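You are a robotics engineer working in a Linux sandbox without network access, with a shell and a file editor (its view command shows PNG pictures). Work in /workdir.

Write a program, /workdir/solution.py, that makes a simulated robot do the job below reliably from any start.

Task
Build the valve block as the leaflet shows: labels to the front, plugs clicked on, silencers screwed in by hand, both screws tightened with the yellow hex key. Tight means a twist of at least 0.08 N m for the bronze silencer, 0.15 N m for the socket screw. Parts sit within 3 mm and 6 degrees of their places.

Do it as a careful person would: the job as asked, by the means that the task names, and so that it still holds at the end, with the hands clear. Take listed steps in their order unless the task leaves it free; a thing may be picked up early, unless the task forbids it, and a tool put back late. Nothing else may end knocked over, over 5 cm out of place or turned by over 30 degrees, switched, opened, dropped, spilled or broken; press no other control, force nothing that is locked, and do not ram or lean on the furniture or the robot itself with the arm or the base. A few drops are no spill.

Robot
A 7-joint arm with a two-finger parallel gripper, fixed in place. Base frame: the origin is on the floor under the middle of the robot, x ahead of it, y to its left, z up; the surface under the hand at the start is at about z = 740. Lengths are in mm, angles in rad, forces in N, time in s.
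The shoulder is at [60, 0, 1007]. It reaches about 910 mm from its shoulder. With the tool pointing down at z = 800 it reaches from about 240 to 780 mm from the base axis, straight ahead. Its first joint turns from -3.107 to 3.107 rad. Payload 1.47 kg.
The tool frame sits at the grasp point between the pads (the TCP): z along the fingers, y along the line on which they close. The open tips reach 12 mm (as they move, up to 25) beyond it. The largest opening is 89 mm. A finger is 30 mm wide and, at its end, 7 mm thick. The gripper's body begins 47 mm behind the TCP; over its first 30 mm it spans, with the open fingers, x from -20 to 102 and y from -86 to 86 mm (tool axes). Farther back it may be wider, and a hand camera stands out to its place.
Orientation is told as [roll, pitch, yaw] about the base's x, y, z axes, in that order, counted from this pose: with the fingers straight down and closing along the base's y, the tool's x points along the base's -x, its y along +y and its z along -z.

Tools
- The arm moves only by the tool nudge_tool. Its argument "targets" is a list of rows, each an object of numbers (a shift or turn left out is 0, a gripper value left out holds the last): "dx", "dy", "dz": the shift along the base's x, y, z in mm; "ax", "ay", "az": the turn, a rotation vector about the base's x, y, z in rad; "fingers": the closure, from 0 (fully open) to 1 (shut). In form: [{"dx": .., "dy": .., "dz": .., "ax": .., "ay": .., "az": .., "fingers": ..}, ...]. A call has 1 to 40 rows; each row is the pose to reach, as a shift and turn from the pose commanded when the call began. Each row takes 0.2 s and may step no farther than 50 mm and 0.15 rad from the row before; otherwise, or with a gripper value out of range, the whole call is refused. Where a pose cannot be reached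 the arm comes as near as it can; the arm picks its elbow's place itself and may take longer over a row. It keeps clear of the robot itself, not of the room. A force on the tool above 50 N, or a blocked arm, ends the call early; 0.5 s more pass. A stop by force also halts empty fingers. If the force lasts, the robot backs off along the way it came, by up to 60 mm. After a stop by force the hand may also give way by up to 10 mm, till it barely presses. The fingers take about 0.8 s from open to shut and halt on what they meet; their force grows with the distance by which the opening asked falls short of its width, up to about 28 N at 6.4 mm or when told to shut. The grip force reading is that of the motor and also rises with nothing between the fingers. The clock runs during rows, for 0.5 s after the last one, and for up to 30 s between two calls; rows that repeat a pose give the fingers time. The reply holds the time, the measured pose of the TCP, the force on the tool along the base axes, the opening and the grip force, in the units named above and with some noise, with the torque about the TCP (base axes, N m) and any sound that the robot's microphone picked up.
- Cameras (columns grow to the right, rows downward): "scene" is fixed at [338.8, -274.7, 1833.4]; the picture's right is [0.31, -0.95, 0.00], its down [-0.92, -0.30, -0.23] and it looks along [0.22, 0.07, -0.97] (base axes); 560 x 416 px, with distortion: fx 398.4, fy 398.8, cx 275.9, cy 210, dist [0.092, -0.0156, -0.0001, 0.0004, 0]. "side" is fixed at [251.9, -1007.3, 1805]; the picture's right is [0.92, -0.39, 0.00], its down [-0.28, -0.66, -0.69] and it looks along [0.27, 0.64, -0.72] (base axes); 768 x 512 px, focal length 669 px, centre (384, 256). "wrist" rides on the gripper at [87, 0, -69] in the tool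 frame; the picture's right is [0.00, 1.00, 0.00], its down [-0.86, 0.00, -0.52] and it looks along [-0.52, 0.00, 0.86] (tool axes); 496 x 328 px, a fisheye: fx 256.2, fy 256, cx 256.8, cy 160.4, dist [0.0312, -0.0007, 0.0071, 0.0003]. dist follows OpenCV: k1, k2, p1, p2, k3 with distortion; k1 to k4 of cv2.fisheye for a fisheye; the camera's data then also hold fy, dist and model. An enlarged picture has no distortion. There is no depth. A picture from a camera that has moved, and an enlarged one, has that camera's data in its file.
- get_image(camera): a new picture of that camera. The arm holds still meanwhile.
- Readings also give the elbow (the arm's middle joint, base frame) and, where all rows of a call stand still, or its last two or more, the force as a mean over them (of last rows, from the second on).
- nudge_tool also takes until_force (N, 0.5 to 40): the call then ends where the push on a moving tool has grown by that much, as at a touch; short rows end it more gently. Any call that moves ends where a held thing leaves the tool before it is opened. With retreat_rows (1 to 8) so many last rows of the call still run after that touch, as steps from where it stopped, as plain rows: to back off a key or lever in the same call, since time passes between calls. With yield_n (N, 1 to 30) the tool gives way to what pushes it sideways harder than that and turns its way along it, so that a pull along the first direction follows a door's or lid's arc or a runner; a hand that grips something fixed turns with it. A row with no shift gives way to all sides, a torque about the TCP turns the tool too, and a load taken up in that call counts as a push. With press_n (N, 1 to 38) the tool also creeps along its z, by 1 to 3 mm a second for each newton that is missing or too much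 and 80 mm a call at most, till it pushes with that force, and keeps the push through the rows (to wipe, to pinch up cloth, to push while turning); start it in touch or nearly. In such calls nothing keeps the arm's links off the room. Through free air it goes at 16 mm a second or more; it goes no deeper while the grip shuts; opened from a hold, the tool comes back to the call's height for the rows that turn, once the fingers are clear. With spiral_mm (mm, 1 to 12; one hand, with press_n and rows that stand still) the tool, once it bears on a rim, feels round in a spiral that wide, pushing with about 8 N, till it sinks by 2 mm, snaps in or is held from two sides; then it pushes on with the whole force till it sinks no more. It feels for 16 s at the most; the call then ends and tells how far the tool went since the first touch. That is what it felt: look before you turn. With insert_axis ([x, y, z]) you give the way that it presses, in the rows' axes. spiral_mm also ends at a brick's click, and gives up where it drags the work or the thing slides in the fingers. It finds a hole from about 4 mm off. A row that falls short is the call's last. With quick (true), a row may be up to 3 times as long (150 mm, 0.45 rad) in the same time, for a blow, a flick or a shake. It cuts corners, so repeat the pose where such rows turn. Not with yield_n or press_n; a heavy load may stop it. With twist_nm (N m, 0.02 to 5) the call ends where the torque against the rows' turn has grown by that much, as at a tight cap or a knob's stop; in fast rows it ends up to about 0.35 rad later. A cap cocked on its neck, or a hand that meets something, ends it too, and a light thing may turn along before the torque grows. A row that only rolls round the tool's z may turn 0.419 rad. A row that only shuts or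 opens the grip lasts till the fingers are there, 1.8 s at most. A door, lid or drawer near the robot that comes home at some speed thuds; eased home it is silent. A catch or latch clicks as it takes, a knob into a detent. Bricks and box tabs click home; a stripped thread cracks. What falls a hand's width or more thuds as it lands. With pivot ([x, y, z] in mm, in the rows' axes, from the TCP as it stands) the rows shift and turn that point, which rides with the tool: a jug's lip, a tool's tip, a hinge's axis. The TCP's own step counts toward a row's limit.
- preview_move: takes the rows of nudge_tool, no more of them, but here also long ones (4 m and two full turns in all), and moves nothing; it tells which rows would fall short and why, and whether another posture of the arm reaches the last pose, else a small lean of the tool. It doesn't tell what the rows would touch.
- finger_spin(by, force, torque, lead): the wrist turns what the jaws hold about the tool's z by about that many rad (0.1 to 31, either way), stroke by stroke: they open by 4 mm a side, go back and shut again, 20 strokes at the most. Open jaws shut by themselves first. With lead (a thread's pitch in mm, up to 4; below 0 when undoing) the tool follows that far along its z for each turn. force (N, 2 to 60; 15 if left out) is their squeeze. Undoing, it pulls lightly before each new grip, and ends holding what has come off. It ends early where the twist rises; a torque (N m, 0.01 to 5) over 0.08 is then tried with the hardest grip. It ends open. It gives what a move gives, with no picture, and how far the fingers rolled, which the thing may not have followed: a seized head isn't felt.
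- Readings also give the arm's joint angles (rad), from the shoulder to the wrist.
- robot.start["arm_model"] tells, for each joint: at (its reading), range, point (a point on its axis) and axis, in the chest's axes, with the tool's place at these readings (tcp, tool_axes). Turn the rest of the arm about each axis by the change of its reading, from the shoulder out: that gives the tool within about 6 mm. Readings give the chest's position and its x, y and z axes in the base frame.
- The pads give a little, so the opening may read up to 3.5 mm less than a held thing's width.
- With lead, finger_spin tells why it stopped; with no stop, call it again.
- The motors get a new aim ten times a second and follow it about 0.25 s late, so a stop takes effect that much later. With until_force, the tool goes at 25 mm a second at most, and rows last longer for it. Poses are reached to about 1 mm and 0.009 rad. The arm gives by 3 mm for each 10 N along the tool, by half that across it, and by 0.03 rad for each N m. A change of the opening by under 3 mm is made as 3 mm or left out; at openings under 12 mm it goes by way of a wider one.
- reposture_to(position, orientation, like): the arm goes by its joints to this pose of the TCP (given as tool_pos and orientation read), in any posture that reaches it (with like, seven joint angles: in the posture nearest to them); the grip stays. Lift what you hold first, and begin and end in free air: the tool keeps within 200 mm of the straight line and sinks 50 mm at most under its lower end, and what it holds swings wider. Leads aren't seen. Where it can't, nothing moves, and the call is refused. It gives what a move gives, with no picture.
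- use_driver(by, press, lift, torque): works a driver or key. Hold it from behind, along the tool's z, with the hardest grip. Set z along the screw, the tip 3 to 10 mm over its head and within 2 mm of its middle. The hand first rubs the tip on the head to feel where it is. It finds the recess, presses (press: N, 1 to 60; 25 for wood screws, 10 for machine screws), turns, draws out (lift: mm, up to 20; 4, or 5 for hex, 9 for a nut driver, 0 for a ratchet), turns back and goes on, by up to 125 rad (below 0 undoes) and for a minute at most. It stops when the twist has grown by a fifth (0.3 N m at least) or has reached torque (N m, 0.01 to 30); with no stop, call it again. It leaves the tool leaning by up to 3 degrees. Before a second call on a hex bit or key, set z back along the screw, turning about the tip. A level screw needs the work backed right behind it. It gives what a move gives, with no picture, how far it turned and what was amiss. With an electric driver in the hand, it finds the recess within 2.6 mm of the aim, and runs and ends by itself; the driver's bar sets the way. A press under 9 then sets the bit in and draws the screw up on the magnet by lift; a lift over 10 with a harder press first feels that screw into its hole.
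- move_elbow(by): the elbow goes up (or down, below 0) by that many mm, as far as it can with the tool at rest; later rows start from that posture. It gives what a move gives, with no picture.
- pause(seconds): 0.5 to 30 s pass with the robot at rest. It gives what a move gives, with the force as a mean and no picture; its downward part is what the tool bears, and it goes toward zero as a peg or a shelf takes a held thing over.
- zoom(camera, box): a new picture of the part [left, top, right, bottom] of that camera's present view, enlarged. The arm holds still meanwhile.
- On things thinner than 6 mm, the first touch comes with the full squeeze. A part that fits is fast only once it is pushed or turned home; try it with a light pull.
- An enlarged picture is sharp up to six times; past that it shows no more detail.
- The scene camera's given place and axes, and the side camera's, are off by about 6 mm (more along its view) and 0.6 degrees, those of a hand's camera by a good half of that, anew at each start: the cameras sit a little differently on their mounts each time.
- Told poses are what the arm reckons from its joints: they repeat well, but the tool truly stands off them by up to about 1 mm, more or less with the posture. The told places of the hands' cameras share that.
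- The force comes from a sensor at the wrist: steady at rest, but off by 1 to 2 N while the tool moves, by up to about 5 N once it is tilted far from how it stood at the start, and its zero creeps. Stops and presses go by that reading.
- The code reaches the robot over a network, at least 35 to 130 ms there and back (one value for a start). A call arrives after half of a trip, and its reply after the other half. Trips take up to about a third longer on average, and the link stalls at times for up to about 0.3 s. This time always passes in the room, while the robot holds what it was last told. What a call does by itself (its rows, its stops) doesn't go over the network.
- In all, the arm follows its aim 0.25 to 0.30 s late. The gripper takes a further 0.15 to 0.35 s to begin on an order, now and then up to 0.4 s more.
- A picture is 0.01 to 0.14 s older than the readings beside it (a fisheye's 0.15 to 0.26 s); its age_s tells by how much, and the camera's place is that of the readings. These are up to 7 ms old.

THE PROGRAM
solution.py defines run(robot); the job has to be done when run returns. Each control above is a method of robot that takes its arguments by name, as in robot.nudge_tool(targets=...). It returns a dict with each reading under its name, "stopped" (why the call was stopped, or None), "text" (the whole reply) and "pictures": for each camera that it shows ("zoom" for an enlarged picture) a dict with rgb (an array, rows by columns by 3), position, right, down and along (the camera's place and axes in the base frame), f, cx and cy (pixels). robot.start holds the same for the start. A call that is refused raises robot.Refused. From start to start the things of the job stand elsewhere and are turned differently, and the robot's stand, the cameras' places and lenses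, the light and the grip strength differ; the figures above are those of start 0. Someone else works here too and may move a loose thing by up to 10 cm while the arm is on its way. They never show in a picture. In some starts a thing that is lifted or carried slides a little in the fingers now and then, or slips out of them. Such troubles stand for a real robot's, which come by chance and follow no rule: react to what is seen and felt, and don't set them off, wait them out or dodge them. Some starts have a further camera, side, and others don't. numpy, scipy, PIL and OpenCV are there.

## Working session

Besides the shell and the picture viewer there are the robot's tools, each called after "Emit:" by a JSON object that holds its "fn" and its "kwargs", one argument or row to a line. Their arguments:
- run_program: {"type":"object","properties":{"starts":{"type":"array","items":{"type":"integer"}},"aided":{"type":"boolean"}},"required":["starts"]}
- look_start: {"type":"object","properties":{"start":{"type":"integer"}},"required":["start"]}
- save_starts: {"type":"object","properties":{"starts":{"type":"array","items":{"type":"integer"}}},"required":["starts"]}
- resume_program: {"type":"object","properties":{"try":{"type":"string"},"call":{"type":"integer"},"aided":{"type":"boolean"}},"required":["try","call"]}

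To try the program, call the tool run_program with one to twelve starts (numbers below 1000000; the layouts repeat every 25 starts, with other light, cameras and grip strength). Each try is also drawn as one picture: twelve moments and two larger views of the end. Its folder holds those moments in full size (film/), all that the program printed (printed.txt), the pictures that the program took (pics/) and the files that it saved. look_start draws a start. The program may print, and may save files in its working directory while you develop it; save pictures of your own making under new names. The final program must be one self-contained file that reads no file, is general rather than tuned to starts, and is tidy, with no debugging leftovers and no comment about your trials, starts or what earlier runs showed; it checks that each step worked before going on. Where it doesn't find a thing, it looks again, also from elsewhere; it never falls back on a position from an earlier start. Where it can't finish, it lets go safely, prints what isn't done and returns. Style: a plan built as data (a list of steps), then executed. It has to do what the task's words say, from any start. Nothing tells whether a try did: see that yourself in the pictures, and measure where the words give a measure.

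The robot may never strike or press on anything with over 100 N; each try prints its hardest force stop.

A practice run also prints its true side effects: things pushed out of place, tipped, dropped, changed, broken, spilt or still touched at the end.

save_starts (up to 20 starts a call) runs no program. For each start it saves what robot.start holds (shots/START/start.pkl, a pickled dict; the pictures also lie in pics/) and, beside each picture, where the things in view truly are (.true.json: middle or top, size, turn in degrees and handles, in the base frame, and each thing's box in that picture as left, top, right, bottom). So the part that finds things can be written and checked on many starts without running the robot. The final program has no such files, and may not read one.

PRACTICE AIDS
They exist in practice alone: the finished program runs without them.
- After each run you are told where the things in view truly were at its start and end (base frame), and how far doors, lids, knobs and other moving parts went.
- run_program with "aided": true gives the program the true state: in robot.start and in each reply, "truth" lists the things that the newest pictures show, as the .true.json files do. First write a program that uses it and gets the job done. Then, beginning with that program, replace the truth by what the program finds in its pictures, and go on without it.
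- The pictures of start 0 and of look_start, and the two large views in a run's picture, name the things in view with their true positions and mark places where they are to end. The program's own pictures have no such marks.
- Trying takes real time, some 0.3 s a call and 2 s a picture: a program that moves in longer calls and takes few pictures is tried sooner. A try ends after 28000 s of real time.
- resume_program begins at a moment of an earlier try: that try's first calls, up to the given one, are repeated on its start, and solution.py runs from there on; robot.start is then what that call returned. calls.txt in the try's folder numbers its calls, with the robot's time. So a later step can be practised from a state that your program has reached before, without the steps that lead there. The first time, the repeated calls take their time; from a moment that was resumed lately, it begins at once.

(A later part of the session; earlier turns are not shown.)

```bash
cd /workdir; cat src/a_geom.py src/b_shape.py src/d_view.py
```

```text
"""Builds the valve block: silencers, valves, blanking block, plugs, clamp bar and screws.

Lengths are in mm, angles in rad. A pose is a 4 x 4 matrix. The job is the list PLAN at the end of the file.
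"""
import functools
import itertools
import math
from collections import namedtuple

import cv2
import numpy as np
from scipy.optimize import least_squares
from scipy.spatial.transform import Rotation

# ---------------------------------------------------------------- poses

X, Y, Z = np.eye(3)


def turn(vector):
    return cv2.Rodrigues(np.asarray(vector, float))[0]


def turn_of(matrix):
    return Rotation.from_matrix(matrix[:3, :3]).as_rotvec()


def pose(place=(0, 0, 0), axes=None):
    result = np.eye(4)
    result[:3, 3] = place
    if axes is not None:
        result[:3, :3] = axes
    return result


def invert(frame):
    return pose(-frame[:3, :3].T @ frame[:3, 3], frame[:3, :3].T)


def carry(frame, points):
    return np.asarray(points, float) @ frame[:3, :3].T + frame[:3, 3]


def shifted(frame, by):
    return pose(frame[:3, 3] + by, frame[:3, :3])


def swung(frame, about, vector):
    """The pose turned by a rotation vector about a point."""
    return pose(about, turn(vector)) @ shifted(frame, -np.asarray(about))


def twist(six):
    return pose(six[:3], turn(six[3:]))


def twist_of(frame):
    return np.r_[frame[:3, 3], turn_of(frame)]


def wrap(angle, period=2 * math.pi):
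    return (angle + period / 2) % period - period / 2


def heading(vector):
    return math.atan2(vector[1], vector[0])


def level(angle):
    return np.array([math.cos(angle), math.sin(angle), 0.0])


def norm(vector):
    return float(np.linalg.norm(vector))


# ---------------------------------------------------------------- shapes

CORNERS = np.array(list(itertools.product((0, 1), repeat=3)))
PAINTS = ('mirror', 'grey', 'white', 'black', 'blue', 'navy', 'red', 'orange', 'yellow', 'brass', 'bronze')
Block = namedtuple('Block', 'low high rounding paint')
Rod = namedtuple('Rod', 'at radius foot top rounding paint')


def block(x, y, foot, top, at=(0, 0), rounding=0.0, paint='grey'):
    half = np.array([x, y]) / 2
    return Block(np.r_[at - half, foot], np.r_[at + half, top], rounding, paint)


def rod(radius, foot, top, at=(0, 0), rounding=(0.0, 0.0), paint='grey'):
    return Rod(np.array(at, float), radius, foot, top, rounding, paint)


def spread(length, spacing):
    """Evenly spaced shares of a length, each in the middle of its stretch."""
    count = max(1, round(length / spacing))
    return (np.arange(count) + 0.5) / count


def ring(radius, spacing):
    """Level unit vectors to evenly spaced points of a circle."""
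    angles = 2 * math.pi * spread(max(2 * math.pi * radius, 8 * spacing), spacing)
    return np.c_[np.cos(angles), np.sin(angles), np.zeros_like(angles)]


def corners_of(piece):
    if isinstance(piece, Block):
        return piece.low + CORNERS * (piece.high - piece.low)
    return np.vstack([np.r_[piece.at, z] + piece.radius * ring(2, 1.05) for z in (piece.foot, piece.top)])


class Shape:
    """A rigid thing made of blocks and upright rods.

    Rims (x, y, z, radius) are the mouths of holes: they show in a picture but hide nothing.
    """

    def __init__(self, *pieces, rims=()):
        self.pieces, self.rims = pieces, rims
        self.blocks = [piece for piece in pieces if isinstance(piece, Block)]
        self.rods = [piece for piece in pieces if isinstance(piece, Rod)]
        self.hull = np.vstack([corners_of(piece) for piece in pieces])
        self.middle = (self.hull.min(0) + self.hull.max(0)) / 2
        self.radius = np.linalg.norm(self.hull - self.middle, axis=1).max()

    @functools.lru_cache(maxsize=256)
    def skin(self, spacing):
        """Points all over the faces, with the normals, as long as the area that each stands for, and the paints."""
        faces = []
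        for low, high, _, paint in self.blocks:
            for axis, side in itertools.product(range(3), (0, 1)):
                shares = [[side] if other == axis else spread(high[other] - low[other], spacing) for other in range(3)]
                points = low + np.array(list(itertools.product(*shares))) * (high - low)
                area = np.prod(np.delete(high - low, axis)) / len(points)
                faces.append((points, np.eye(3)[axis] * (2 * side - 1) * area, paint))
        for at, radius, foot, top, _, paint in self.rods:
            out, heights = ring(radius, spacing), foot + (top - foot) * spread(top - foot, spacing)
            area = 2 * math.pi * radius * (top - foot) / len(out) / len(heights)
            faces += [(np.r_[at, z] + radius * out, out * area, paint) for z in heights]
            disc = np.vstack([reach * ring(reach, spacing) for reach in radius * spread(radius, spacing)])
            faces += [(np.r_[at, z] + disc, Z * side * math.pi * radius ** 2 / len(disc), paint)
                      for z, side in ((foot, -1), (top, 1))]
        return (np.vstack([points for points, _, _ in faces]),
                np.vstack([np.broadcast_to(normals, points.shape) for points, normals, _ in faces]),
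                np.concatenate([np.full(len(points), PAINTS.index(paint)) for points, _, paint in faces]))

    @functools.lru_cache(maxsize=256)
    def creases(self, spacing):
        """Along all edges: the middle of the rounding, the edge's way, the two faces' normals, and the rounding."""
        rows = []

        def add(points, *others):
            rows.append(np.hstack([points] + [np.broadcast_to(other, points.shape) for other in others]))

        for low, high, rounding, _ in self.blocks:
            size = high - low - 2 * rounding
            for corner, axis in itertools.product(CORNERS, range(3)):
                if not corner[axis] and size[axis] > spacing:
                    way, first, second = np.roll(np.eye(3), -axis, 0)
                    add(low + rounding + corner * size + np.outer(spread(size[axis], spacing), way * size), way,
                        first * (2 * corner - 1), second * (2 * corner - 1), rounding)
        for at, radius, foot, top, roundings, _ in self.rods:
            out = ring(radius, spacing)
            for z, side, rounding in zip((foot, top), (-1, 1), roundings):
                add(np.r_[at, z - side * rounding] + out * (radius - rounding), np.cross(Z, out), out, side * Z, rounding)
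        for x, y, z, radius in self.rims:
            out, facing = ring(radius, spacing), Z if z > self.hull[:, 2].min() else -Z
            add((x, y, z) + out * radius, np.cross(Z, out), facing, facing, 0)
        return np.split(np.vstack(rows), 5, axis=1)

    def cloud(self):
        """Points on the faces, edges and corners, for keeping clear of the shape."""
        spacing = max(3.0, self.radius / 30)
        return np.vstack([self.hull, self.skin(spacing)[0], self.creases(spacing)[0]])

    def edges(self, eye, spacing):
        """Points on the edges and outlines that the eye can see, with the edges' ways."""
        cores, ways, first, second, rounding = self.creases(spacing)
        rays, between = eye - cores, (first + second) / math.sqrt(2)
        grazed = np.cross(ways, rays)
        grazed *= np.sign((grazed * between).sum(1, keepdims=True)) / np.linalg.norm(grazed, axis=1, keepdims=True)
        facing = np.c_[(rays * first).sum(1), (rays * second).sum(1)] > 0
        outline = facing[:, 0] != facing[:, 1]
        keep = outline | (facing[:, 0] & (rounding[:, 0] < 1.5))
        points, ways = [(cores + rounding * np.where(outline[:, None], grazed, between))[keep]], [ways[keep]]
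        for at, radius, foot, top, roundings, _ in self.rods:
            off = eye[:2] - at
            heights = np.arange(foot + roundings[0] + spacing / 2, top - roundings[1], spacing)
            for side in (-1, 1) if norm(off) > radius else ():
                angle = heading(off) + side * math.acos(radius / norm(off))
                points.append(np.r_[at, 0] + radius * level(angle) + np.outer(heights, Z))
                ways.append(np.outer(np.ones_like(heights), Z))
        points, ways = np.vstack(points), np.vstack(ways)
        keep = ~self.hides(points, eye, -0.15)
        return points[keep], ways[keep]

    def hides(self, points, eye, grown):
        """Which of the points the shape, grown by a margin, hides from the eye."""
        rays = eye - points
        rays[np.abs(rays) < 1e-9] = 1e-9
        hidden = np.zeros(len(points), bool)
        for low, high, rounding, _ in self.blocks:
            more = grown - 0.3 * rounding
            if min(high - low) > -2 * more:
                first, second = (low - more - points) / rays, (high + more - points) / rays
                enter, leave = np.minimum(first, second).max(1), np.maximum(first, second).min(1)
                hidden |= np.maximum(enter, 0) < np.minimum(leave, 1)
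        square = (rays[:, :2] ** 2).sum(1)
        for at, radius, foot, top, roundings, _ in self.rods:
            more, off = grown - 0.3 * max(roundings), points[:, :2] - at
            nearest = -(off * rays[:, :2]).sum(1) / square
            half = np.sqrt(np.maximum(nearest ** 2 - ((off ** 2).sum(1) - (radius + more) ** 2) / square, 0))
            first, second = (foot - more - points[:, 2]) / rays[:, 2], (top + more - points[:, 2]) / rays[:, 2]
            enter = np.maximum(nearest - half, np.minimum(first, second))
            leave = np.minimum(nearest + half, np.maximum(first, second))
            hidden |= np.maximum(enter, 0) < np.minimum(leave, 1)
        return hidden

    def distance(self, points):
        """How far each point is from the shape; 0 inside it."""
        nearest = np.full(len(points), np.inf)
        for low, high, _, _ in self.blocks:
            outside = np.maximum(np.maximum(low - points, points - high), 0)
            nearest = np.minimum(nearest, np.linalg.norm(outside, axis=1))
        for at, radius, foot, top, _, _ in self.rods:
            across = np.maximum(np.linalg.norm(points[:, :2] - at, axis=1) - radius, 0)
            along = np.maximum(np.maximum(foot - points[:, 2], points[:, 2] - top), 0)
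            nearest = np.minimum(nearest, np.hypot(across, along))
        return nearest


# ---------------------------------------------------------------- pictures

# Each paint's hue and the half width round it (degrees), and its least and most saturation, with the bench as grey.
HUES = {'blue': (222, 22, 0.45, 2), 'navy': (226, 26, 0.14, 0.75), 'red': (0, 13, 0.38, 2), 'orange': (25, 13, 0.33, 2),
        'yellow': (53, 17, 0.3, 2), 'brass': (47, 21, 0.3, 2), 'bronze': (27, 12, 0.2, 0.58)}
EDGE_BIAS = 0.12
Placed = namedtuple('Placed', 'shape pose')
Proof = namedtuple('Proof', 'area shown paint edges merit')


def ramp(values, middle, width):
    return np.clip((values - middle) / width + 0.5, 0, 1)


def coarse(spacing):
    """The nearest of a few standard spacings, so that sampled shapes can be reused."""
    return 2 ** (round(3 * math.log2(spacing)) / 3)


@functools.lru_cache(maxsize=None)
def fingers(opening):
    """The fingers and their links at an opening in whole millimetres, in the tool frame."""
    tip = tip_depth(opening)
    return Shape(*(block(width, outer - inner, tip - back, tip - front, (0, side * (opening + inner + outer) / 2))
                   for width, inner, outer, front, back in ((30, 0.6, 7, 0, 18), (30, 0.6, 14, 17, 45),
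                                                            (34, 2, 26, 36, 60), (34, 2, 55, 48, 90))
                   for side in (-1, 1)))


class Eye:
    """The hand's camera: its pose in the tool frame, its lens and its colour cast."""

    def __init__(self, picture, tool):
        self.lens = picture
        self.mount = invert(tool) @ pose(picture['position'], np.c_[picture['right'], picture['down'], picture['along']])
        self.mount[:3, :3] = turn(turn_of(self.mount))
        self.cast = np.ones(3, np.float32)

    def box(self, seen, radius):
        """The part of the fisheye picture that holds a ball, whose middle is given in the camera's frame."""
        lens, off = self.lens, math.atan2(norm(seen[:2]), seen[2])
        middle = np.array([lens['cx'], lens['cy']]) + lens['f'] * off * level(heading(seen))[:2]
        size = np.array(lens['rgb'].shape[1::-1])
        half = np.clip(lens['f'] * math.atan2(radius, norm(seen)), 35, size.min() / 2)
        middle = np.clip(middle, half, size - half)
        return [int(round(side)) for side in (*(middle - half), *(middle + half))]


class View:
    """An undistorted picture from the hand's camera, with the pose and opening that the hand had."""

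    def __init__(self, picture, tool, opening, eye):
        self.rgb = picture['rgb']
        self.focal, self.centre = picture['f'], np.array([picture['cx'], picture['cy']])
        self.size = np.array(self.rgb.shape[1::-1])
        self.tool, self.eye, self.fingers = tool, eye, Placed(fingers(round(opening)), tool)
        self.smooth = cv2.GaussianBlur(np.sqrt(self.rgb.astype(np.float32) + 8) * 16, (0, 0), 0.7)
        self.grain = float(np.median(np.linalg.norm(np.diff(self.smooth, axis=1), axis=2)))

    @property
    def camera(self):
        return self.tool @ self.eye.mount

    def pixels(self, points):
        seen = carry(invert(self.camera), points)
        return seen[..., :2] / np.maximum(seen[..., 2:], 1.0) * self.focal + self.centre

    def holds(self, pixels, border=4):
        return ((pixels > border) & (pixels < self.size - 1 - border)).all(-1)

    def brightness(self, points):
        columns, rows = np.clip(np.round(self.pixels(points)), 0, self.size - 1).astype(int).T
        return self.smooth[rows, columns].max(1)

    def point_at(self, pixel, height):
        """Where the ray of this pixel meets the level plane at this height."""
        ray = self.camera[:3, :3] @ np.r_[(np.asarray(pixel) - self.centre) / self.focal, 1]
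        return self.camera[:3, 3] + ray * (height - self.camera[2, 3]) / min(ray[2], -1e-3)

    def scale(self, point):
        """Millimetres per pixel at this point."""
        return max(carry(invert(self.camera), point)[2], 30.0) / self.focal

    def covered(self, placed, grown):
        """The mask of the pixels that these placed shapes cover, grown by some pixels."""
        mask = np.zeros(self.size[::-1], np.uint8)
        for thing in placed:
            for piece in thing.shape.pieces:
                corners = np.clip(self.pixels(carry(thing.pose, corners_of(piece))), -20000, 20000)
                cv2.fillConvexPoly(mask, cv2.convexHull(np.round(corners).astype(np.int32)), 1)
        return cv2.dilate(mask, np.ones((2 * grown + 1,) * 2, np.uint8)) > 0

    def hidden(self, points, screens):
        """Which of the points lie behind or deep within these placed shapes."""
        hidden, eye = np.zeros(len(points), bool), self.camera[:3, 3]
        points = points + 3 * (eye - points) / np.linalg.norm(eye - points, axis=1, keepdims=True)
        middle = points.mean(0) if len(points) else eye
        ray, width = eye - middle, np.linalg.norm(points - middle, axis=1).max(initial=0)
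        for screen in screens:
            off = carry(screen.pose, screen.shape.middle) - middle
            if norm(off - ray * np.clip(off @ ray / (ray @ ray + 1e-9), 0, 1)) < screen.shape.radius + width:
                inward = invert(screen.pose)
                hidden |= screen.shape.hides(carry(inward, points), carry(inward, eye), 0.3)
        return hidden

    def paints(self):
        """For each paint and pixel: 1 where it is that paint, -1 where it is not, 0 where the picture cannot tell."""
        def hsv(blur):
            colours = cv2.GaussianBlur(self.rgb.astype(np.float32), (0, 0), blur) / self.eye.cast
            return cv2.split(cv2.cvtColor(colours / 255, cv2.COLOR_RGB2HSV))

        def hued(name, hue, saturation, value):
            middle, half, least, most = HUES[name]
            return (ramp(-np.abs(wrap(hue - middle, 360)), -half, 6) * ramp(saturation, least, 0.12)
                    * ramp(-saturation, -most, 0.08) * ramp(value * saturation, 0.05, 0.03))

        hue, saturation, value = sharp = hsv(0.8)
        maps = {name: hued(name, *sharp) for name in HUES}
        distance = max(norm(self.point_at(self.size / 2, BENCH + 40) - self.camera[:3, 3]), 90)
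        maps['bronze'] = hued('bronze', *hsv(1.5 * self.focal / distance))      # blurred over its speckles
        blind = self.covered([self.fingers], 3)
        bright = value / np.median(value[~blind & (saturation <= max(0.2, np.median(saturation)))])
        maps['black'] = ramp(-bright, -0.62, 0.4) * ramp(-saturation * bright, -0.2, 0.08)
        maps['grey'] = ramp(-saturation, -0.28, 0.1)
        maps['mirror'] = np.ones_like(value)
        warm = ramp(saturation * np.cos(np.radians(hue - 45)), 0.06, 0.03)
        maps['white'] = 0.45 + (warm - 0.45) * maps['grey'] * ramp(bright, 0.5, 0.1)     # colours may be print on it
        stack = np.array([2 * maps[name] - 1 for name in PAINTS], np.float32) * ~blind
        stack[:, [0, -1], :] = stack[:, :, [0, -1]] = 0
        return stack

    def painted(self, frames, points, normals, paints):
        """For a shape's skin at each of some poses: how its points' paints agree, the solid angles that they fill,
        and a score. A paint that the bare bench shows too earns nothing."""
        frames = invert(self.camera) @ np.asarray(frames)
        axes = frames[:, :3, :3].transpose(0, 2, 1)
        seen = points @ axes + frames[:, None, :3, 3]
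        pixels = seen[..., :2] / np.maximum(seen[..., 2:], 1.0) * self.focal + self.centre
        columns, rows = np.moveaxis(np.clip(np.round(pixels), 0, self.size - 1).astype(int), -1, 0)
        filled = np.maximum(-(seen * (normals @ axes)).sum(-1), 0) / np.square(seen).sum(-1) ** 1.5
        marks = self.paints[paints, rows, columns]
        return marks, filled, (np.minimum(marks, paints > PAINTS.index('grey')) * filled).sum(1)

    def faces(self, shape, frame, screens):
        """The part of a shape's skin that faces the camera and that nothing hides."""
        eye = carry(invert(frame), self.camera[:3, 3])
        points, normals, paints = shape.skin(coarse(max(shape.radius / 14, 2 * self.scale(carry(frame, shape.middle)))))
        keep = ((eye - points) * normals).sum(1) > 0
        lifted = points[keep] + 0.02 * normals[keep] / np.linalg.norm(normals[keep], axis=1, keepdims=True)
        keep[keep] = ~shape.hides(lifted, eye, 0) & ~self.hidden(carry(frame, lifted), screens)
        return points[keep], normals[keep], paints[keep]

    def edges(self, shape, frame, screens):
        """Points on the edges of a shape that should show, the edges' directions, and the points' spacing."""
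        spacing = coarse(max(3 * self.scale(carry(frame, shape.middle)), shape.radius / 120))
        points, ways = shape.edges(carry(invert(frame), self.camera[:3, 3]), spacing)
        points, ways = carry(frame, points), ways @ frame[:3, :3].T
        keep = self.holds(self.pixels(points))
        keep[keep] = ~self.hidden(points[keep], [*screens, self.fingers])
        return points[keep], ways[keep], spacing

    def edges_near(self, points, ways, reach):
        """For points on a model's edges: the picture's edge near each, the direction across it, and its strength."""
        pixels = self.pixels(points)
        along = self.pixels(points + 0.1 * ways) - pixels
        along /= np.linalg.norm(along, axis=1, keepdims=True) + 1e-12
        across = np.c_[-along[:, 1], along[:, 0]]
        steps = np.arange(-math.ceil(reach) - 1, math.ceil(reach) + 1.01, 0.5)
        profile = 0
        for side in (-1.5, 0, 1.5):
            grid = (pixels[:, None] + across[:, None] * steps[:, None] + along[:, None] * side).astype(np.float32)
            profile = profile + cv2.remap(self.smooth, grid[..., 0], grid[..., 1], cv2.INTER_LINEAR,
                                          borderMode=cv2.BORDER_REPLICATE) / 3
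        slope, steps = np.linalg.norm(profile[:, 2:] - profile[:, :-2], axis=2), steps[1:-1]
        peak = (slope[:, 1:-1] > slope[:, :-2]) & (slope[:, 1:-1] >= slope[:, 2:])
        merit = np.where(peak, np.sqrt(slope[:, 1:-1]) * np.exp(-0.5 * (steps[1:-1] / (0.8 * reach)) ** 2), 0)
        rows, best = np.arange(len(points)), merit.argmax(1) + 1
        before, top, after = slope[rows, best - 1], slope[rows, best], slope[rows, best + 1]
        offset = steps[best] + 0.25 * (before - after) / np.minimum(before - 2 * top + after, -1e-6)
        strength = np.where(merit.max(1) > 0, np.clip((top - 1.5 * self.grain - 0.5) / 6, 0, 1), 0)
        return np.where(strength > 0, offset, 0), across, strength


def slide(shape, frame, views, screens, step, plane=np.eye(3)):
    """Slides and turns a shape till its paints lie best on those in the views. Gives its pose and score.

    It keeps to the plane of the first two of these axes.
    """
    faces = [(view, view.faces(shape, frame, screens)) for view in views]
    finest = min(view.scale(carry(frame, shape.middle)) for view in views)
    for _ in range(80):
        middle = carry(frame, shape.middle)
        tries = np.repeat([swung(frame, middle, plane[:, 2] * side * step / shape.radius) for side in (0, -1, 1)], 9, axis=0)
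        tries[:, :3, 3] += step * np.array(list(itertools.product((0, -1, 1), repeat=2)) * 3) @ plane[:, :2].T
        scores = sum(view.painted(tries, *skin)[2] for view, skin in faces)
        frame = tries[scores.argmax()]
        if not scores.argmax():
            step /= 2
            if step < max(finest / 2, 0.2):
                break
    return frame, scores.max()


def fit(shape, start, views, slack, basis=None, reach=3.0, screens=(), begin=(0,) * 6):
    """Lays a shape's edges on those in the views, from a pose that is up to `reach` mm off.

    `slack` is how far the pose may shift and turn in the axes of `basis` (level axes at its middle if left out), and
    `begin` is the shift and turn that is tried first.
    """
    basis = pose(carry(start, shape.middle)) if basis is None else basis
    change, firmness = np.array(begin, float), np.diag(1 / np.square(slack))
    frame = basis @ twist(change) @ invert(basis) @ start
    for share in (1, 1, 0.7, 0.5, 0.3, 0.15, 0, 0):
        normal, right = firmness.copy(), firmness @ -change
        for view in views:
            points, ways, _ = view.edges(shape, frame, screens)
            if len(points) < 8:
                continue
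            middle, scale = points.mean(0), view.scale(points.mean(0))
            pixels_reach = max(reach * share / scale, 0.6 / scale, 2.0)
            offset, across, strength = view.edges_near(points, ways, pixels_reach)
            seen = carry(invert(view.camera), points)
            slant = -(across * seen[:, :2]).sum(1, keepdims=True) / seen[:, 2:]
            pull = np.c_[across, slant] * view.focal / seen[:, 2:] @ view.camera[:3, :3].T
            rows = np.c_[pull @ basis[:3, :3], np.cross(carry(invert(basis), points) - change[:3], pull @ basis[:3, :3])]
            weight = strength / (1 + (offset / (0.35 * pixels_reach)) ** 2) * min(1, 150 / len(points)) / 0.5 ** 2
            # Light and blur bias all edges of one picture alike: allow for a small false shift, zoom and turn.
            size = math.sqrt(((points - middle) ** 2).sum(1).mean())
            bias = max(EDGE_BIAS, 0.3 * scale) * np.c_[pull, np.cross(points - middle, pull) / size,
                                                       pull @ (middle - view.camera[:3, 3]) / size]
            rows, shared = np.c_[rows, offset], bias.T * weight
            sums = rows.T @ (rows * weight[:, None])
            sums -= (shared @ rows).T @ np.linalg.solve(shared @ bias + np.eye(7), shared @ rows)
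            normal, right = normal + sums[:6, :6], right + sums[:6, 6]
        change += np.linalg.solve(normal, right)
        frame = basis @ twist(change) @ invert(basis) @ start
    return frame


def judge(shape, frame, views, screens=()):
    """How well the views bear out a shape at a pose.

    Gives the area in view, the share of the shape that is within the pictures, the shares of its paint and of its
    edges that agree with them, and a merit by which rival poses can be ranked.
    """
    area = whole = agreed = earned = length = borne = 1e-6
    for view in views:
        (marks,), (filled,), (score,) = view.painted([frame], *view.faces(shape, frame, screens))
        square = norm(carry(frame, shape.middle) - view.camera[:3, 3]) ** 2
        area, whole = area + square * filled @ (marks != 0), whole + square * filled.sum()
        agreed, earned = agreed + square * filled @ marks, earned + square * score
        points, ways, spacing = view.edges(shape, frame, screens)
        if len(points):
            scale = view.scale(points.mean(0))
            offset, _, strength = view.edges_near(points, ways, max(0.6 / scale, 2.0))
            borne += spacing * np.minimum(2 * strength, 1) @ (np.abs(offset) < max(1.0, 0.35 / scale))
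            length += spacing * len(points)
    return Proof(area, area / whole, 0.5 + 0.5 * agreed / area, borne / (length + 1), earned / 10 + 2 * borne - length)


def settle(shape, start, view, slack, basis=None, screens=()):
    """The best of several fits to a close view, which begin at a pose and round it. Gives the pose and its proof."""
    levers = np.repeat([1, shape.radius], 3)
    begins = [np.zeros(6)] + [np.eye(6)[axis] * by / levers for by in (1.3, -1.3, 3, -3) for axis in range(6)
                              if slack[axis] * levers[axis] > 0.7 * abs(by)]
    best = None
    for begin in begins:
        frame = fit(shape, start, [view], slack, basis, 2, screens, begin)
        proof = judge(shape, frame, [view], screens)
        if best is None or proof.merit > best[1].merit + 5:
            best = frame, proof
        if proof.edges > 0.88:
            break
    return best
```

```bash
cd /workdir; cat src/e_kinds.py src/f_world.py src/g_arm.py src/k_run.py
```

```text
# ---------------------------------------------------------------- the things of the job

QUARTER, HALF = math.pi / 2, math.pi


class Kind:
    """A kind of thing. Its origin is the middle of the face that it is mounted by, and its z points up from there.

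    `folds` is how often it looks the same in a turn about z (0 for a round thing), and `rests` are the turns that
    take it from upright to each way in which it can lie on a level surface. Its `stations` are the rests in which the
    hand sets it down for a new grip.
    """

    def __init__(self, name, count, folds, shape, rests=(Z * 0,), feet=0.0):
        self.name, self.count, self.folds, self.shape, self.feet = name, count, folds, shape, feet
        self.rests = [turn(rest) for rest in rests]
        self.stations = [rest for rest in self.rests if rest[2, 2] > -0.5]
        self.paint, self.heart = shape.pieces[0].paint, corners_of(shape.pieces[0]).mean(0)

    def standing(self, axes, spot, floor):
        """The pose with these axes that rests on a floor with its heart over a spot."""
        place = spot - axes @ self.heart
        return pose((*place[:2], floor + self.feet - (self.shape.hull @ axes[2]).min()), axes)

    def headings(self, axes, count=12):
        """These axes turned about the vertical in steps, leaving out those that look the same."""
        steps = count if abs(axes[2, 2]) < 0.999 else count // self.folds if self.folds else 1
        return [turn(Z * 2 * math.pi * step / count) @ axes for step in range(steps)]

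    def like(self, frame, model):
        """Of the poses that look the same as this one, the nearest to a model."""
        angle = heading((invert(frame) @ model)[:, 0])
        return frame @ pose(axes=turn(Z * (angle - wrap(angle, 2 * math.pi / self.folds) if self.folds else angle)))

    def gap(self, frame, other):
        """The farthest that any point lies from its like at the other pose."""
        return np.linalg.norm(carry(self.like(frame, other), self.shape.hull) - carry(other, self.shape.hull), axis=1).max()

    def apart(self, frame, other):
        """Whether two poses differ by more than a fit would mend."""
        return self.gap(frame, other) > 7 or norm(turn_of(invert(self.like(frame, other)) @ other)) > 0.6


def label(foot, top):
    return block(18, 0.1, foot, top, (0, -25.9))


STATIONS = (-48, -16, 16, 48)
PORTS, POSTS = ((-102, 18), (102, 18)), ((-78, -12), (78, -12))
SLOTS = (-63.75, -21.25, 21.25, 63.75)
PIN_HOLES = ((0, -14, 0, 4.6), (0, 14, 0, 3.1))
ON_SIDES = (Z * 0, Y * QUARTER, Y * -QUARTER, X * QUARTER, X * -QUARTER)

LEAFLET = Kind('leaflet', 1, 1, Shape(block(420, 1, 0, 303, paint='white')), [X * -0.523])
MANIFOLD = Kind('manifold', 1, 1, Shape(
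    block(280, 104, -30.1, -30, paint='navy'), block(240, 69.5, -30, -0.05, paint='mirror'), block(240, 69.5, -0.05, 0),
    *(rod(radius, 0, 7, (x, y), paint='brass') for x in STATIONS for y, radius in ((-14, 4), (14, 2.5))),
    *(rod(8.8, 0, 37.6, post) for post in POSTS),
    rims=[(*port, 0, 5.75) for port in PORTS] + [(*post, 37.6, 4.25) for post in POSTS]
    + [(x, y, -26, 3.4) for x in (-130, 130) for y in (-42, 42)]), feet=5.9)
TRAY = Kind('parts holder', 1, 2, Shape(block(170, 50, -25, 0, paint='white')), feet=1)
STAND = Kind('key holder', 1, 4, Shape(block(63.8, 63.8, -48, 0, paint='white'), rims=[(0, 0, 0, 4.6)]), feet=4)
BAR = Kind('clamp bar', 1, 2, Shape(
    block(184, 26, 0, 14, paint='yellow'), rims=[(x, 0, *mouth) for x in (-78, 78) for mouth in ((14, 4.5), (0, 10))]),
    [Z * 0, X * QUARTER, X * HALF])
KEY = Kind('hex key', 1, 2, Shape(block(76, 15.9, 88.4, 106, rounding=3.9, paint='yellow'), rod(3.3, 1.6, 88.4, paint='black')),
           [X * (QUARTER - 0.05)])
VALVE = Kind('valve', 3, 1, Shape(
    block(21.66, 27.6, 0, 34, (0, -12), 0.5, 'blue'), block(21.66, 24, 0, 34, (0, 13.8), 0.5, 'black'),
    block(9.6, 7.6, 34, 40.5, (0, 14), paint='brass'), label(14, 30), rims=PIN_HOLES), [*ON_SIDES, X * (HALF - 0.17)])
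BLANK = Kind('blanking block', 1, 1, Shape(block(21.66, 51.6, 0, 34, rounding=0.5, paint='red'), label(14, 30), rims=PIN_HOLES),
             [*ON_SIDES, X * HALF])
PLUG = Kind('plug', 3, 2, Shape(
    block(17.8, 19.9, 0, 24, rounding=1.6, paint='orange'), rod(3, 24, 26, rounding=(0, 0.8)),
    block(10.6, 8.6, -0.05, 0.05, paint='orange')), [Z * 0, Y * QUARTER, X * QUARTER, Y * (HALF - 0.3), X * (HALF - 0.27)])
SILENCER = Kind('silencer', 2, 0, Shape(
    rod(8.95, 6, 30, paint='bronze'), rod(7.5, 10, 32.1, paint='bronze'), rod(9.95, 0, 6, paint='brass'),
    rod(5, -7, 0, paint='brass')),
    [Z * 0, X * (QUARTER + 0.04), X * HALF])
SCREW = Kind('screw', 2, 0, Shape(rod(6.45, 0, 8, rounding=(0.5, 0.5), paint='black'), rod(3.9, -17, 0, paint='black')),
             [Z * 0, X * (QUARTER - 0.15), X * HALF])
KINDS = (LEAFLET, MANIFOLD, TRAY, STAND, BAR, KEY, VALVE, BLANK, PLUG, SILENCER, SCREW)


# ---------------------------------------------------------------- finding things

RESTING = (5, 5, 0.2, 0.003, 0.003, 0.2)        # the slack of a thing on a level surface
LOOSE = (8, 8, 8, 0.02, 0.02, 0.1)              # and of one seen by a camera that is not calibrated yet
Guess = namedtuple('Guess', 'kind pose proof')


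class Thing:
    def __init__(self, kind, frame):
        self.kind, self.shape, self.pose = kind, kind.shape, frame
        self.fixed = kind is MANIFOLD       # it is not expected to move
        self.clicked = False                # it was heard to snap home
        self.failures = 0                   # of tries to pick it
        self.views = []                     # the close ones that showed it where it is now

    @property
    def middle(self):
        return carry(self.pose, self.shape.middle)


def sound(proof):
    return proof.shown > 0.45 and proof.paint > 0.62 and proof.edges > 0.45 and proof.paint + proof.edges > 1.3


def guesses(kind, starts, views, screens, slack=RESTING, most=4):
    """The distinct poses to which the best of these starts settle, the likeliest first."""
    shape, step, distinct = kind.shape, kind.shape.radius / 3, []
    slid = sorted((slide(shape, start, views, screens, step) for start in starts), key=lambda pair: -pair[1])
    for frame, score in slid:
        if score > max(0, 0.7 * slid[0][1]) and len(distinct) < most and all(kind.apart(frame, other) for other in distinct):
            distinct.append(frame)
    distinct += [swung(frame, carry(frame, shape.middle), Z * HALF) for frame in distinct[:1]]
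    found = []
    for frame in distinct:
        scale = min(view.scale(frame[:3, 3]) for view in views)
        frame = fit(shape, slide(shape, frame, views, screens, step)[0], views, slack,
                    reach=max(2.0, 4 * scale, shape.radius / 25), screens=screens)
        proof = judge(shape, frame, views, screens)
        toppled = (1 - frame[2, 2]) ** 2 * 20 * scale       # a coarse picture needs more to show an unusual pose
        found.append(Guess(kind, frame, proof._replace(merit=proof.merit - toppled)))
    return sorted(found, key=lambda guess: -guess.proof.merit)


def right_way_round(thing, views):
    """The pose of a thing that looks nearly alike from both ends, by the vote of some views."""
    found = [guess for view in views for guess in guesses(thing.kind, [thing.pose], [view], (), LOOSE)]
    sides = [[guess for guess in found if side * guess.pose[:, 0] @ thing.pose[:, 0] > 0] for side in (1, -1)]
    winners = max(sides, key=lambda side: sum(guess.proof.merit for guess in side))
    return max(winners, key=lambda guess: guess.proof.merit).pose


def calibrate(eye, manifold, views):
    """Finds how the camera sits on the hand, and where the manifold stands, from views of it from several sides.

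    Gives how far, in mm, the views still disagree.
    """
    told, shape = eye.mount, manifold.shape
    manifold.pose = MANIFOLD.standing(turn(Z * heading(manifold.pose[:, 0])), manifold.middle, BENCH)
    for reach, needed in ((5, 2), (3, 2), (2, 3)):
        sightings, start = [], manifold.pose
        for view in views:
            frame = fit(shape, slide(shape, start, [view], (), 4)[0] if reach > 2 else start, [view], LOOSE, reach=reach)
            points = view.edges(shape, frame, ())[0][::8]
            trace('calib', reach, judge(shape, frame, [view]).edges)  # dev
            if judge(shape, frame, [view]).edges > 0.7:
                sightings.append((view, carry(invert(frame), points), view.pixels(points), view.scale(frame[:3, 3])))
        if len(sightings) < needed:
            return math.inf

        def misses(change):
            eye.mount = told @ twist(change[:6])
            manifold.pose = start @ pose((*change[6:8], 0), turn(Z * change[8]))
            return np.concatenate([(view.pixels(carry(manifold.pose, points)) - pixels).ravel() * scale / len(points) ** 0.5
                                   for view, points, pixels, scale in sightings])

        best = least_squares(lambda change: np.r_[misses(change) / 0.2, change[:3] / 4, change[3:6] / 0.007], np.zeros(9))
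    return norm(misses(best.x)) / math.sqrt(len(sightings))


class World:
    """The things whose places are known, and the one in the hand, which is not among them."""

    def __init__(self):
        self.things, self.held = [], None
        self.lost_at = None     # where a thing went missing that has not been looked for yet
        self.decoys = []        # things that a close look did not bear out

    def of(self, kind):
        return [thing for thing in self.things if thing.kind is kind]

    def besides(self, *things):
        return [thing for thing in self.things if thing not in things]

    def loose(self, kind):
        return [thing for thing in self.of(kind) if not thing.fixed]

    def mounted(self, kind, seat):
        """The thing of this kind that has been mounted at a seat, or None."""
        return next((thing for thing in self.of(kind) if thing.fixed and norm((thing.pose - seat)[:2, 3]) < 8), None)

    def lose(self, thing):
        """Forgets a thing that is not where it was thought to be."""
        self.things, self.lost_at = self.besides(thing), np.r_[thing.middle[:2], BENCH]

    def lacks(self, kind):
        return len(self.of(kind)) + bool(self.held and self.held.kind is kind) < kind.count

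    def berths(self, kind):
        """The poses at which holders take a thing of this kind."""
        if kind is KEY:
            return [stand.pose @ pose(Z * -44) for stand in self.of(STAND)]
        return [tray.pose @ pose(X * slot) for tray in self.of(TRAY) for slot in SLOTS if not kind.folds]

    def berthed(self, kind, frame):
        return any(norm((frame - berth)[:3, 3]) < 8 for berth in self.berths(kind))

    def blobs(self, kind, view):
        """The middles of the patches of a kind's paint that no known thing accounts for."""
        known = [thing for thing in self.things if thing.kind.paint == kind.paint or thing.kind not in (MANIFOLD, TRAY, STAND)]
        mask = (view.paints[PAINTS.index(kind.paint)] > 0.3) & ~view.covered(known, 3)
        _, _, stats, middles = cv2.connectedComponentsWithStats(mask.astype(np.uint8))
        smallest = np.prod(np.sort(np.ptp(corners_of(kind.shape.pieces[0]), axis=0))[1:]) / 4
        spots = [view.point_at(middle, BENCH + 20) for middle in middles]
        return [middle for middle, spot, area in zip(middles[1:], spots[1:], stats[1:, cv2.CC_STAT_AREA])
                if area * view.scale(spot) ** 2 > smallest and norm(spot - SHOULDER) < 1300]

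    def floor_at(self, spot):
        """The height of the top that a thing would rest on at this spot."""
        tops = [BENCH]
        for thing in self.things:
            if (thing.fixed or thing.kind in (TRAY, STAND)) and thing.pose[2, 2] > 0.99:
                local = carry(invert(thing.pose), spot)
                tops += [thing.pose[2, 3] + piece.high[2] for piece in thing.shape.blocks
                         if ((piece.low < local) & (local < piece.high))[:2].all()]
        return max(tops)

    def starts(self, kind, view, pixel):
        """Poses from which to try a kind on a patch of its paint: first those in a holder, then those on a top."""
        hearts = [(berth, carry(berth, kind.heart)) for berth in self.berths(kind)]
        berths = [berth for berth, heart in hearts if norm(view.pixels(heart) - pixel) * view.scale(heart) < 20]
        if berths:
            yield [pose(berth[:3, 3], axes) for berth in berths for axes in kind.headings(np.eye(3))]
        resting = []
        for rest in kind.rests:
            raised = carry(kind.standing(rest, Z, 0), kind.heart)[2]
            for floor in {self.floor_at(view.point_at(pixel, BENCH + top + raised)) for top in (0, 26, 36, 52, 76)} | {BENCH}:
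                spot = view.point_at(pixel, floor + raised)
                if 0 <= self.floor_at(spot) - floor < 8:
                    resting += [kind.standing(axes, spot, floor) for axes in kind.headings(rest)]
        yield resting

    def likely(self, kind, view, pixel, screens, slack=RESTING, most=4, known=()):
        """The poses of a kind that a view bears out at a pixel, the likeliest first."""
        for starts in self.starts(kind, view, pixel):
            found = [guess for guess in guesses(kind, [*known, *starts], [view], screens, slack, most) if sound(guess.proof)]
            if found:
                return found
        return []

    def notice(self, views, kinds, slack=RESTING):
        """Adds the things of these kinds that the views show and that are not known yet."""
        found = []
        for kind, view in itertools.product(filter(self.lacks, kinds), views):
            for pixel in self.blobs(kind, view):
                found += [(guess, view) for guess in self.likely(kind, view, pixel, self.things, slack)[:1]]
        for guess, view in sorted(found, key=lambda pair: (not self.berthed(*pair[0][:2]), -pair[0].proof.merit)):
            proof = judge(guess.kind.shape, guess.pose, [view], self.things)
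            heart = carry(guess.pose, guess.kind.heart)
            others = self.things + [decoy for decoy in self.decoys if decoy.kind is guess.kind]
            alone = all(thing.shape.distance(carry(invert(thing.pose), [heart]))[0] > 3 for thing in others)
            if sound(proof) and proof.area > 0.7 * guess.proof.area and alone and self.lacks(guess.kind):
                self.things.append(Thing(guess.kind, guess.pose))
                trace('noticed', guess.kind.name, guess.pose, proof)  # dev

    def review(self, views):
        """Forgets the loose things that the views show to be gone, and adds those that they show anew."""
        for view, thing in itertools.product(views, list(self.things)):
            if not thing.fixed and thing in self.things:
                proof = judge(thing.shape, thing.pose, [view], self.besides(thing))
                if proof.shown > 0.7 and proof.area > thing.shape.radius ** 2 / 2 and proof.paint < 0.55:
                    self.things.remove(thing)
                    trace('gone', thing.kind.name, thing.pose, proof)  # dev
        for kinds in ((LEAFLET,), (TRAY, STAND), (BAR, KEY, VALVE, BLANK, PLUG, SILENCER), (VALVE, PLUG, SILENCER), (SCREW,)):
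            self.notice(views, kinds)

    def examine(self, thing, view):
        """Settles a loose thing's pose from a close view.

        Gives the lead of that pose over the best other one, or None if the view does not show the thing.
        """
        kind, screens = thing.kind, self.besides(thing)
        found = self.likely(kind, view, view.pixels(carry(thing.pose, kind.heart)), screens, most=8, known=[thing.pose])
        if not found:
            return None
        if norm(carry(found[0].pose, kind.shape.middle) - thing.middle) > 5:
            thing.views = []

        def merit(guess):
            refits = [(fit(kind.shape, guess.pose, [old], RESTING, reach=2, screens=screens), old) for old in thing.views]
            return guess.proof.merit + sum(judge(kind.shape, frame, [old], screens).merit for frame, old in refits)

        (best, frame), *others = sorted(((merit(guess), guess.pose) for guess in found), key=lambda pair: -pair[0])
        trace('examined', kind.name, frame, found[0].proof, [(round(best - m), round(kind.gap(frame, f))) for m, f in others])  # dev
        thing.pose = settle(kind.shape, kind.like(frame, thing.pose), view, RESTING, screens=screens)[0]
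        thing.views = thing.views[-2:] + [view]
        for holder in self.of(STAND if kind is KEY else TRAY) if self.berthed(kind, frame) else ():
            holder.pose = fit(holder.shape, holder.pose, [view], (2, 2, 0.1, 0.003, 0.003, 0.03), screens=self.besides(holder))
        return min((best - rival for rival, other in others if kind.apart(frame, other)), default=math.inf)


# ---------------------------------------------------------------- the robot's controls

WIDEST = 89.0
LEVER = np.array([1, 1, 1, 100, 100, 100])      # weighs a pose's turn against its shift


def between(start, end, step=45.0, bend=0.14):
    """The poses on the straight way from one pose to another, without the first."""
    shift, swing = end[:3, 3] - start[:3, 3], turn_of(end[:3, :3] @ start[:3, :3].T)
    count = max(1, math.ceil(max(norm(shift) / step, norm(swing) / bend) - 1e-6))
    return [pose(start[:3, 3] + shift * k / count, turn(swing * k / count) @ start[:3, :3]) for k in range(1, count + 1)]


class Arm:
    """The robot's controls in terms of poses. `aim` is the commanded pose, from which the rows of a move count."""

    def __init__(self, robot):
        self.robot, self.snapped = robot, False
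        self.note(robot.start)
        self.aim = self.tool

    def note(self, reply):
        self.reply, self.opening, self.stopped = reply, reply['opening'], reply['stopped']
        self.tool = pose(reply['tool_pos'], Rotation.from_euler('xyz', reply['orientation']).as_matrix() @ HAND_DOWN)
        self.force, self.moment = np.array(reply['wrist_force']), np.array(reply['moment'])
        self.joints = np.array(reply['joint angles'])
        self.snapped |= any(line.startswith('heard') and 'snap' in line for line in reply['text'].splitlines())

    def follow(self, poses, opening=None, **options):
        """Goes through the poses, one row each, and tells whether it got to the last."""
        for first in range(0, len(poses), 40):
            chunk, start = poses[first:first + 40], self.aim
            rows = [dict(zip(('dx', 'dy', 'dz', 'ax', 'ay', 'az'),
                             map(float, [*(goal - start)[:3, 3], *turn_of(goal[:3, :3] @ start[:3, :3].T)])))
                    for goal in chunk]
            if opening is not None:
                rows[0]['fingers'] = float(np.clip(1 - opening / WIDEST, 0, 1))
            self.note(self.robot.nudge_tool(targets=rows, **options))
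            if not self.stopped and 'out of reach' not in self.reply['text']:
                self.aim = chunk[-1]
                continue
            self.aim = self.tool
            if "row's line" in self.reply['text']:
                line = [step for pair in zip([start, *chunk], chunk) for step in between(*pair, 0.1, 0.001)]
                self.aim = min(line, key=lambda step: norm(twist_of(invert(step) @ self.tool) * LEVER))
            return False
        return True

    def go(self, *goals, step=45.0, bend=0.14, **options):
        """Goes straight to each goal in turn and settles at the last."""
        poses = [row for pair in zip([self.aim, *goals], goals) for row in between(*pair, step, bend)]
        return self.follow(poses + poses[-1:], **options)

    def reposture(self, goal, joints):
        angles = Rotation.from_matrix(goal[:3, :3] @ HAND_DOWN).as_euler('xyz')
        self.note(self.robot.reposture_to(position=goal[:3, 3].tolist(), orientation=angles.tolist(), like=joints.tolist()))
        self.aim = self.tool if self.stopped else goal
        return not self.stopped

    def rest(self):
        self.follow([self.aim] * 2)

    def grip(self, opening):
        self.follow([self.aim], opening)


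# ---------------------------------------------------------------- the job

Step = namedtuple('Step', 'words skill details')
PLAN = [Step('find the parts', Fitter.look_round, ())]
for end, port in zip(('left', 'right'), PORTS):
    PLAN += [Step(f'start the {end} silencer in its port', Fitter.mount, (SILENCER, (*port, 0))),
             Step(f'screw the {end} silencer tight by hand', Fitter.turn_by_hand, (SILENCER, (*port, 0), 0))]
for number, x in enumerate(STATIONS[:3], 1):
    PLAN += [Step(f'put a valve on station {number}', Fitter.mount, (VALVE, (x, 0, 0)))]
PLAN += [Step('put the blanking block on station 4', Fitter.mount, (BLANK, (STATIONS[3], 0, 0)))]
for number, x in enumerate(STATIONS[:3], 1):
    PLAN += [Step(f'put a plug on valve {number}', Fitter.mount, (PLUG, (x, 14, 34))),
             Step(f'see that plug {number} has clicked on', Fitter.press_home, (PLUG, (x, 14, 34)))]
PLAN += [Step('lay the clamp bar on its posts', Fitter.mount, (BAR, (0, -12, 34)))]
for end, post in zip(('left', 'right'), POSTS):
    PLAN += [Step(f'start the {end} screw in its post', Fitter.mount, (SCREW, (*post, 48))),
             Step(f'run the {end} screw down', Fitter.turn_by_hand, (SCREW, (*post, 48), 1.0))]
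for end, post in zip(('left', 'right'), POSTS):
    PLAN += [Step(f'tighten the {end} screw with the key', Fitter.tighten_with_key, (SCREW, (*post, 48)))]
PLAN += [Step('put the key back', Fitter.return_key, ()), Step('check the finished block', Fitter.inspect, ())]
ATTEMPTS = 10


def carry_out(fitter, step):
    for _ in range(ATTEMPTS):
        try:
            step.skill(fitter, *step.details)
            return True
        except (Trouble, fitter.arm.robot.Refused) as trouble:
            print(f'{step.words}: {trouble}')
    return False


def run(robot):
    fitter = Fitter(robot)
    for number, step in enumerate(PLAN):
        if not carry_out(fitter, step):
            fitter.leave()
            print('Not done:', '; '.join(rest.words for rest in PLAN[number:]))
            return
    print('The valve block is built.')
```

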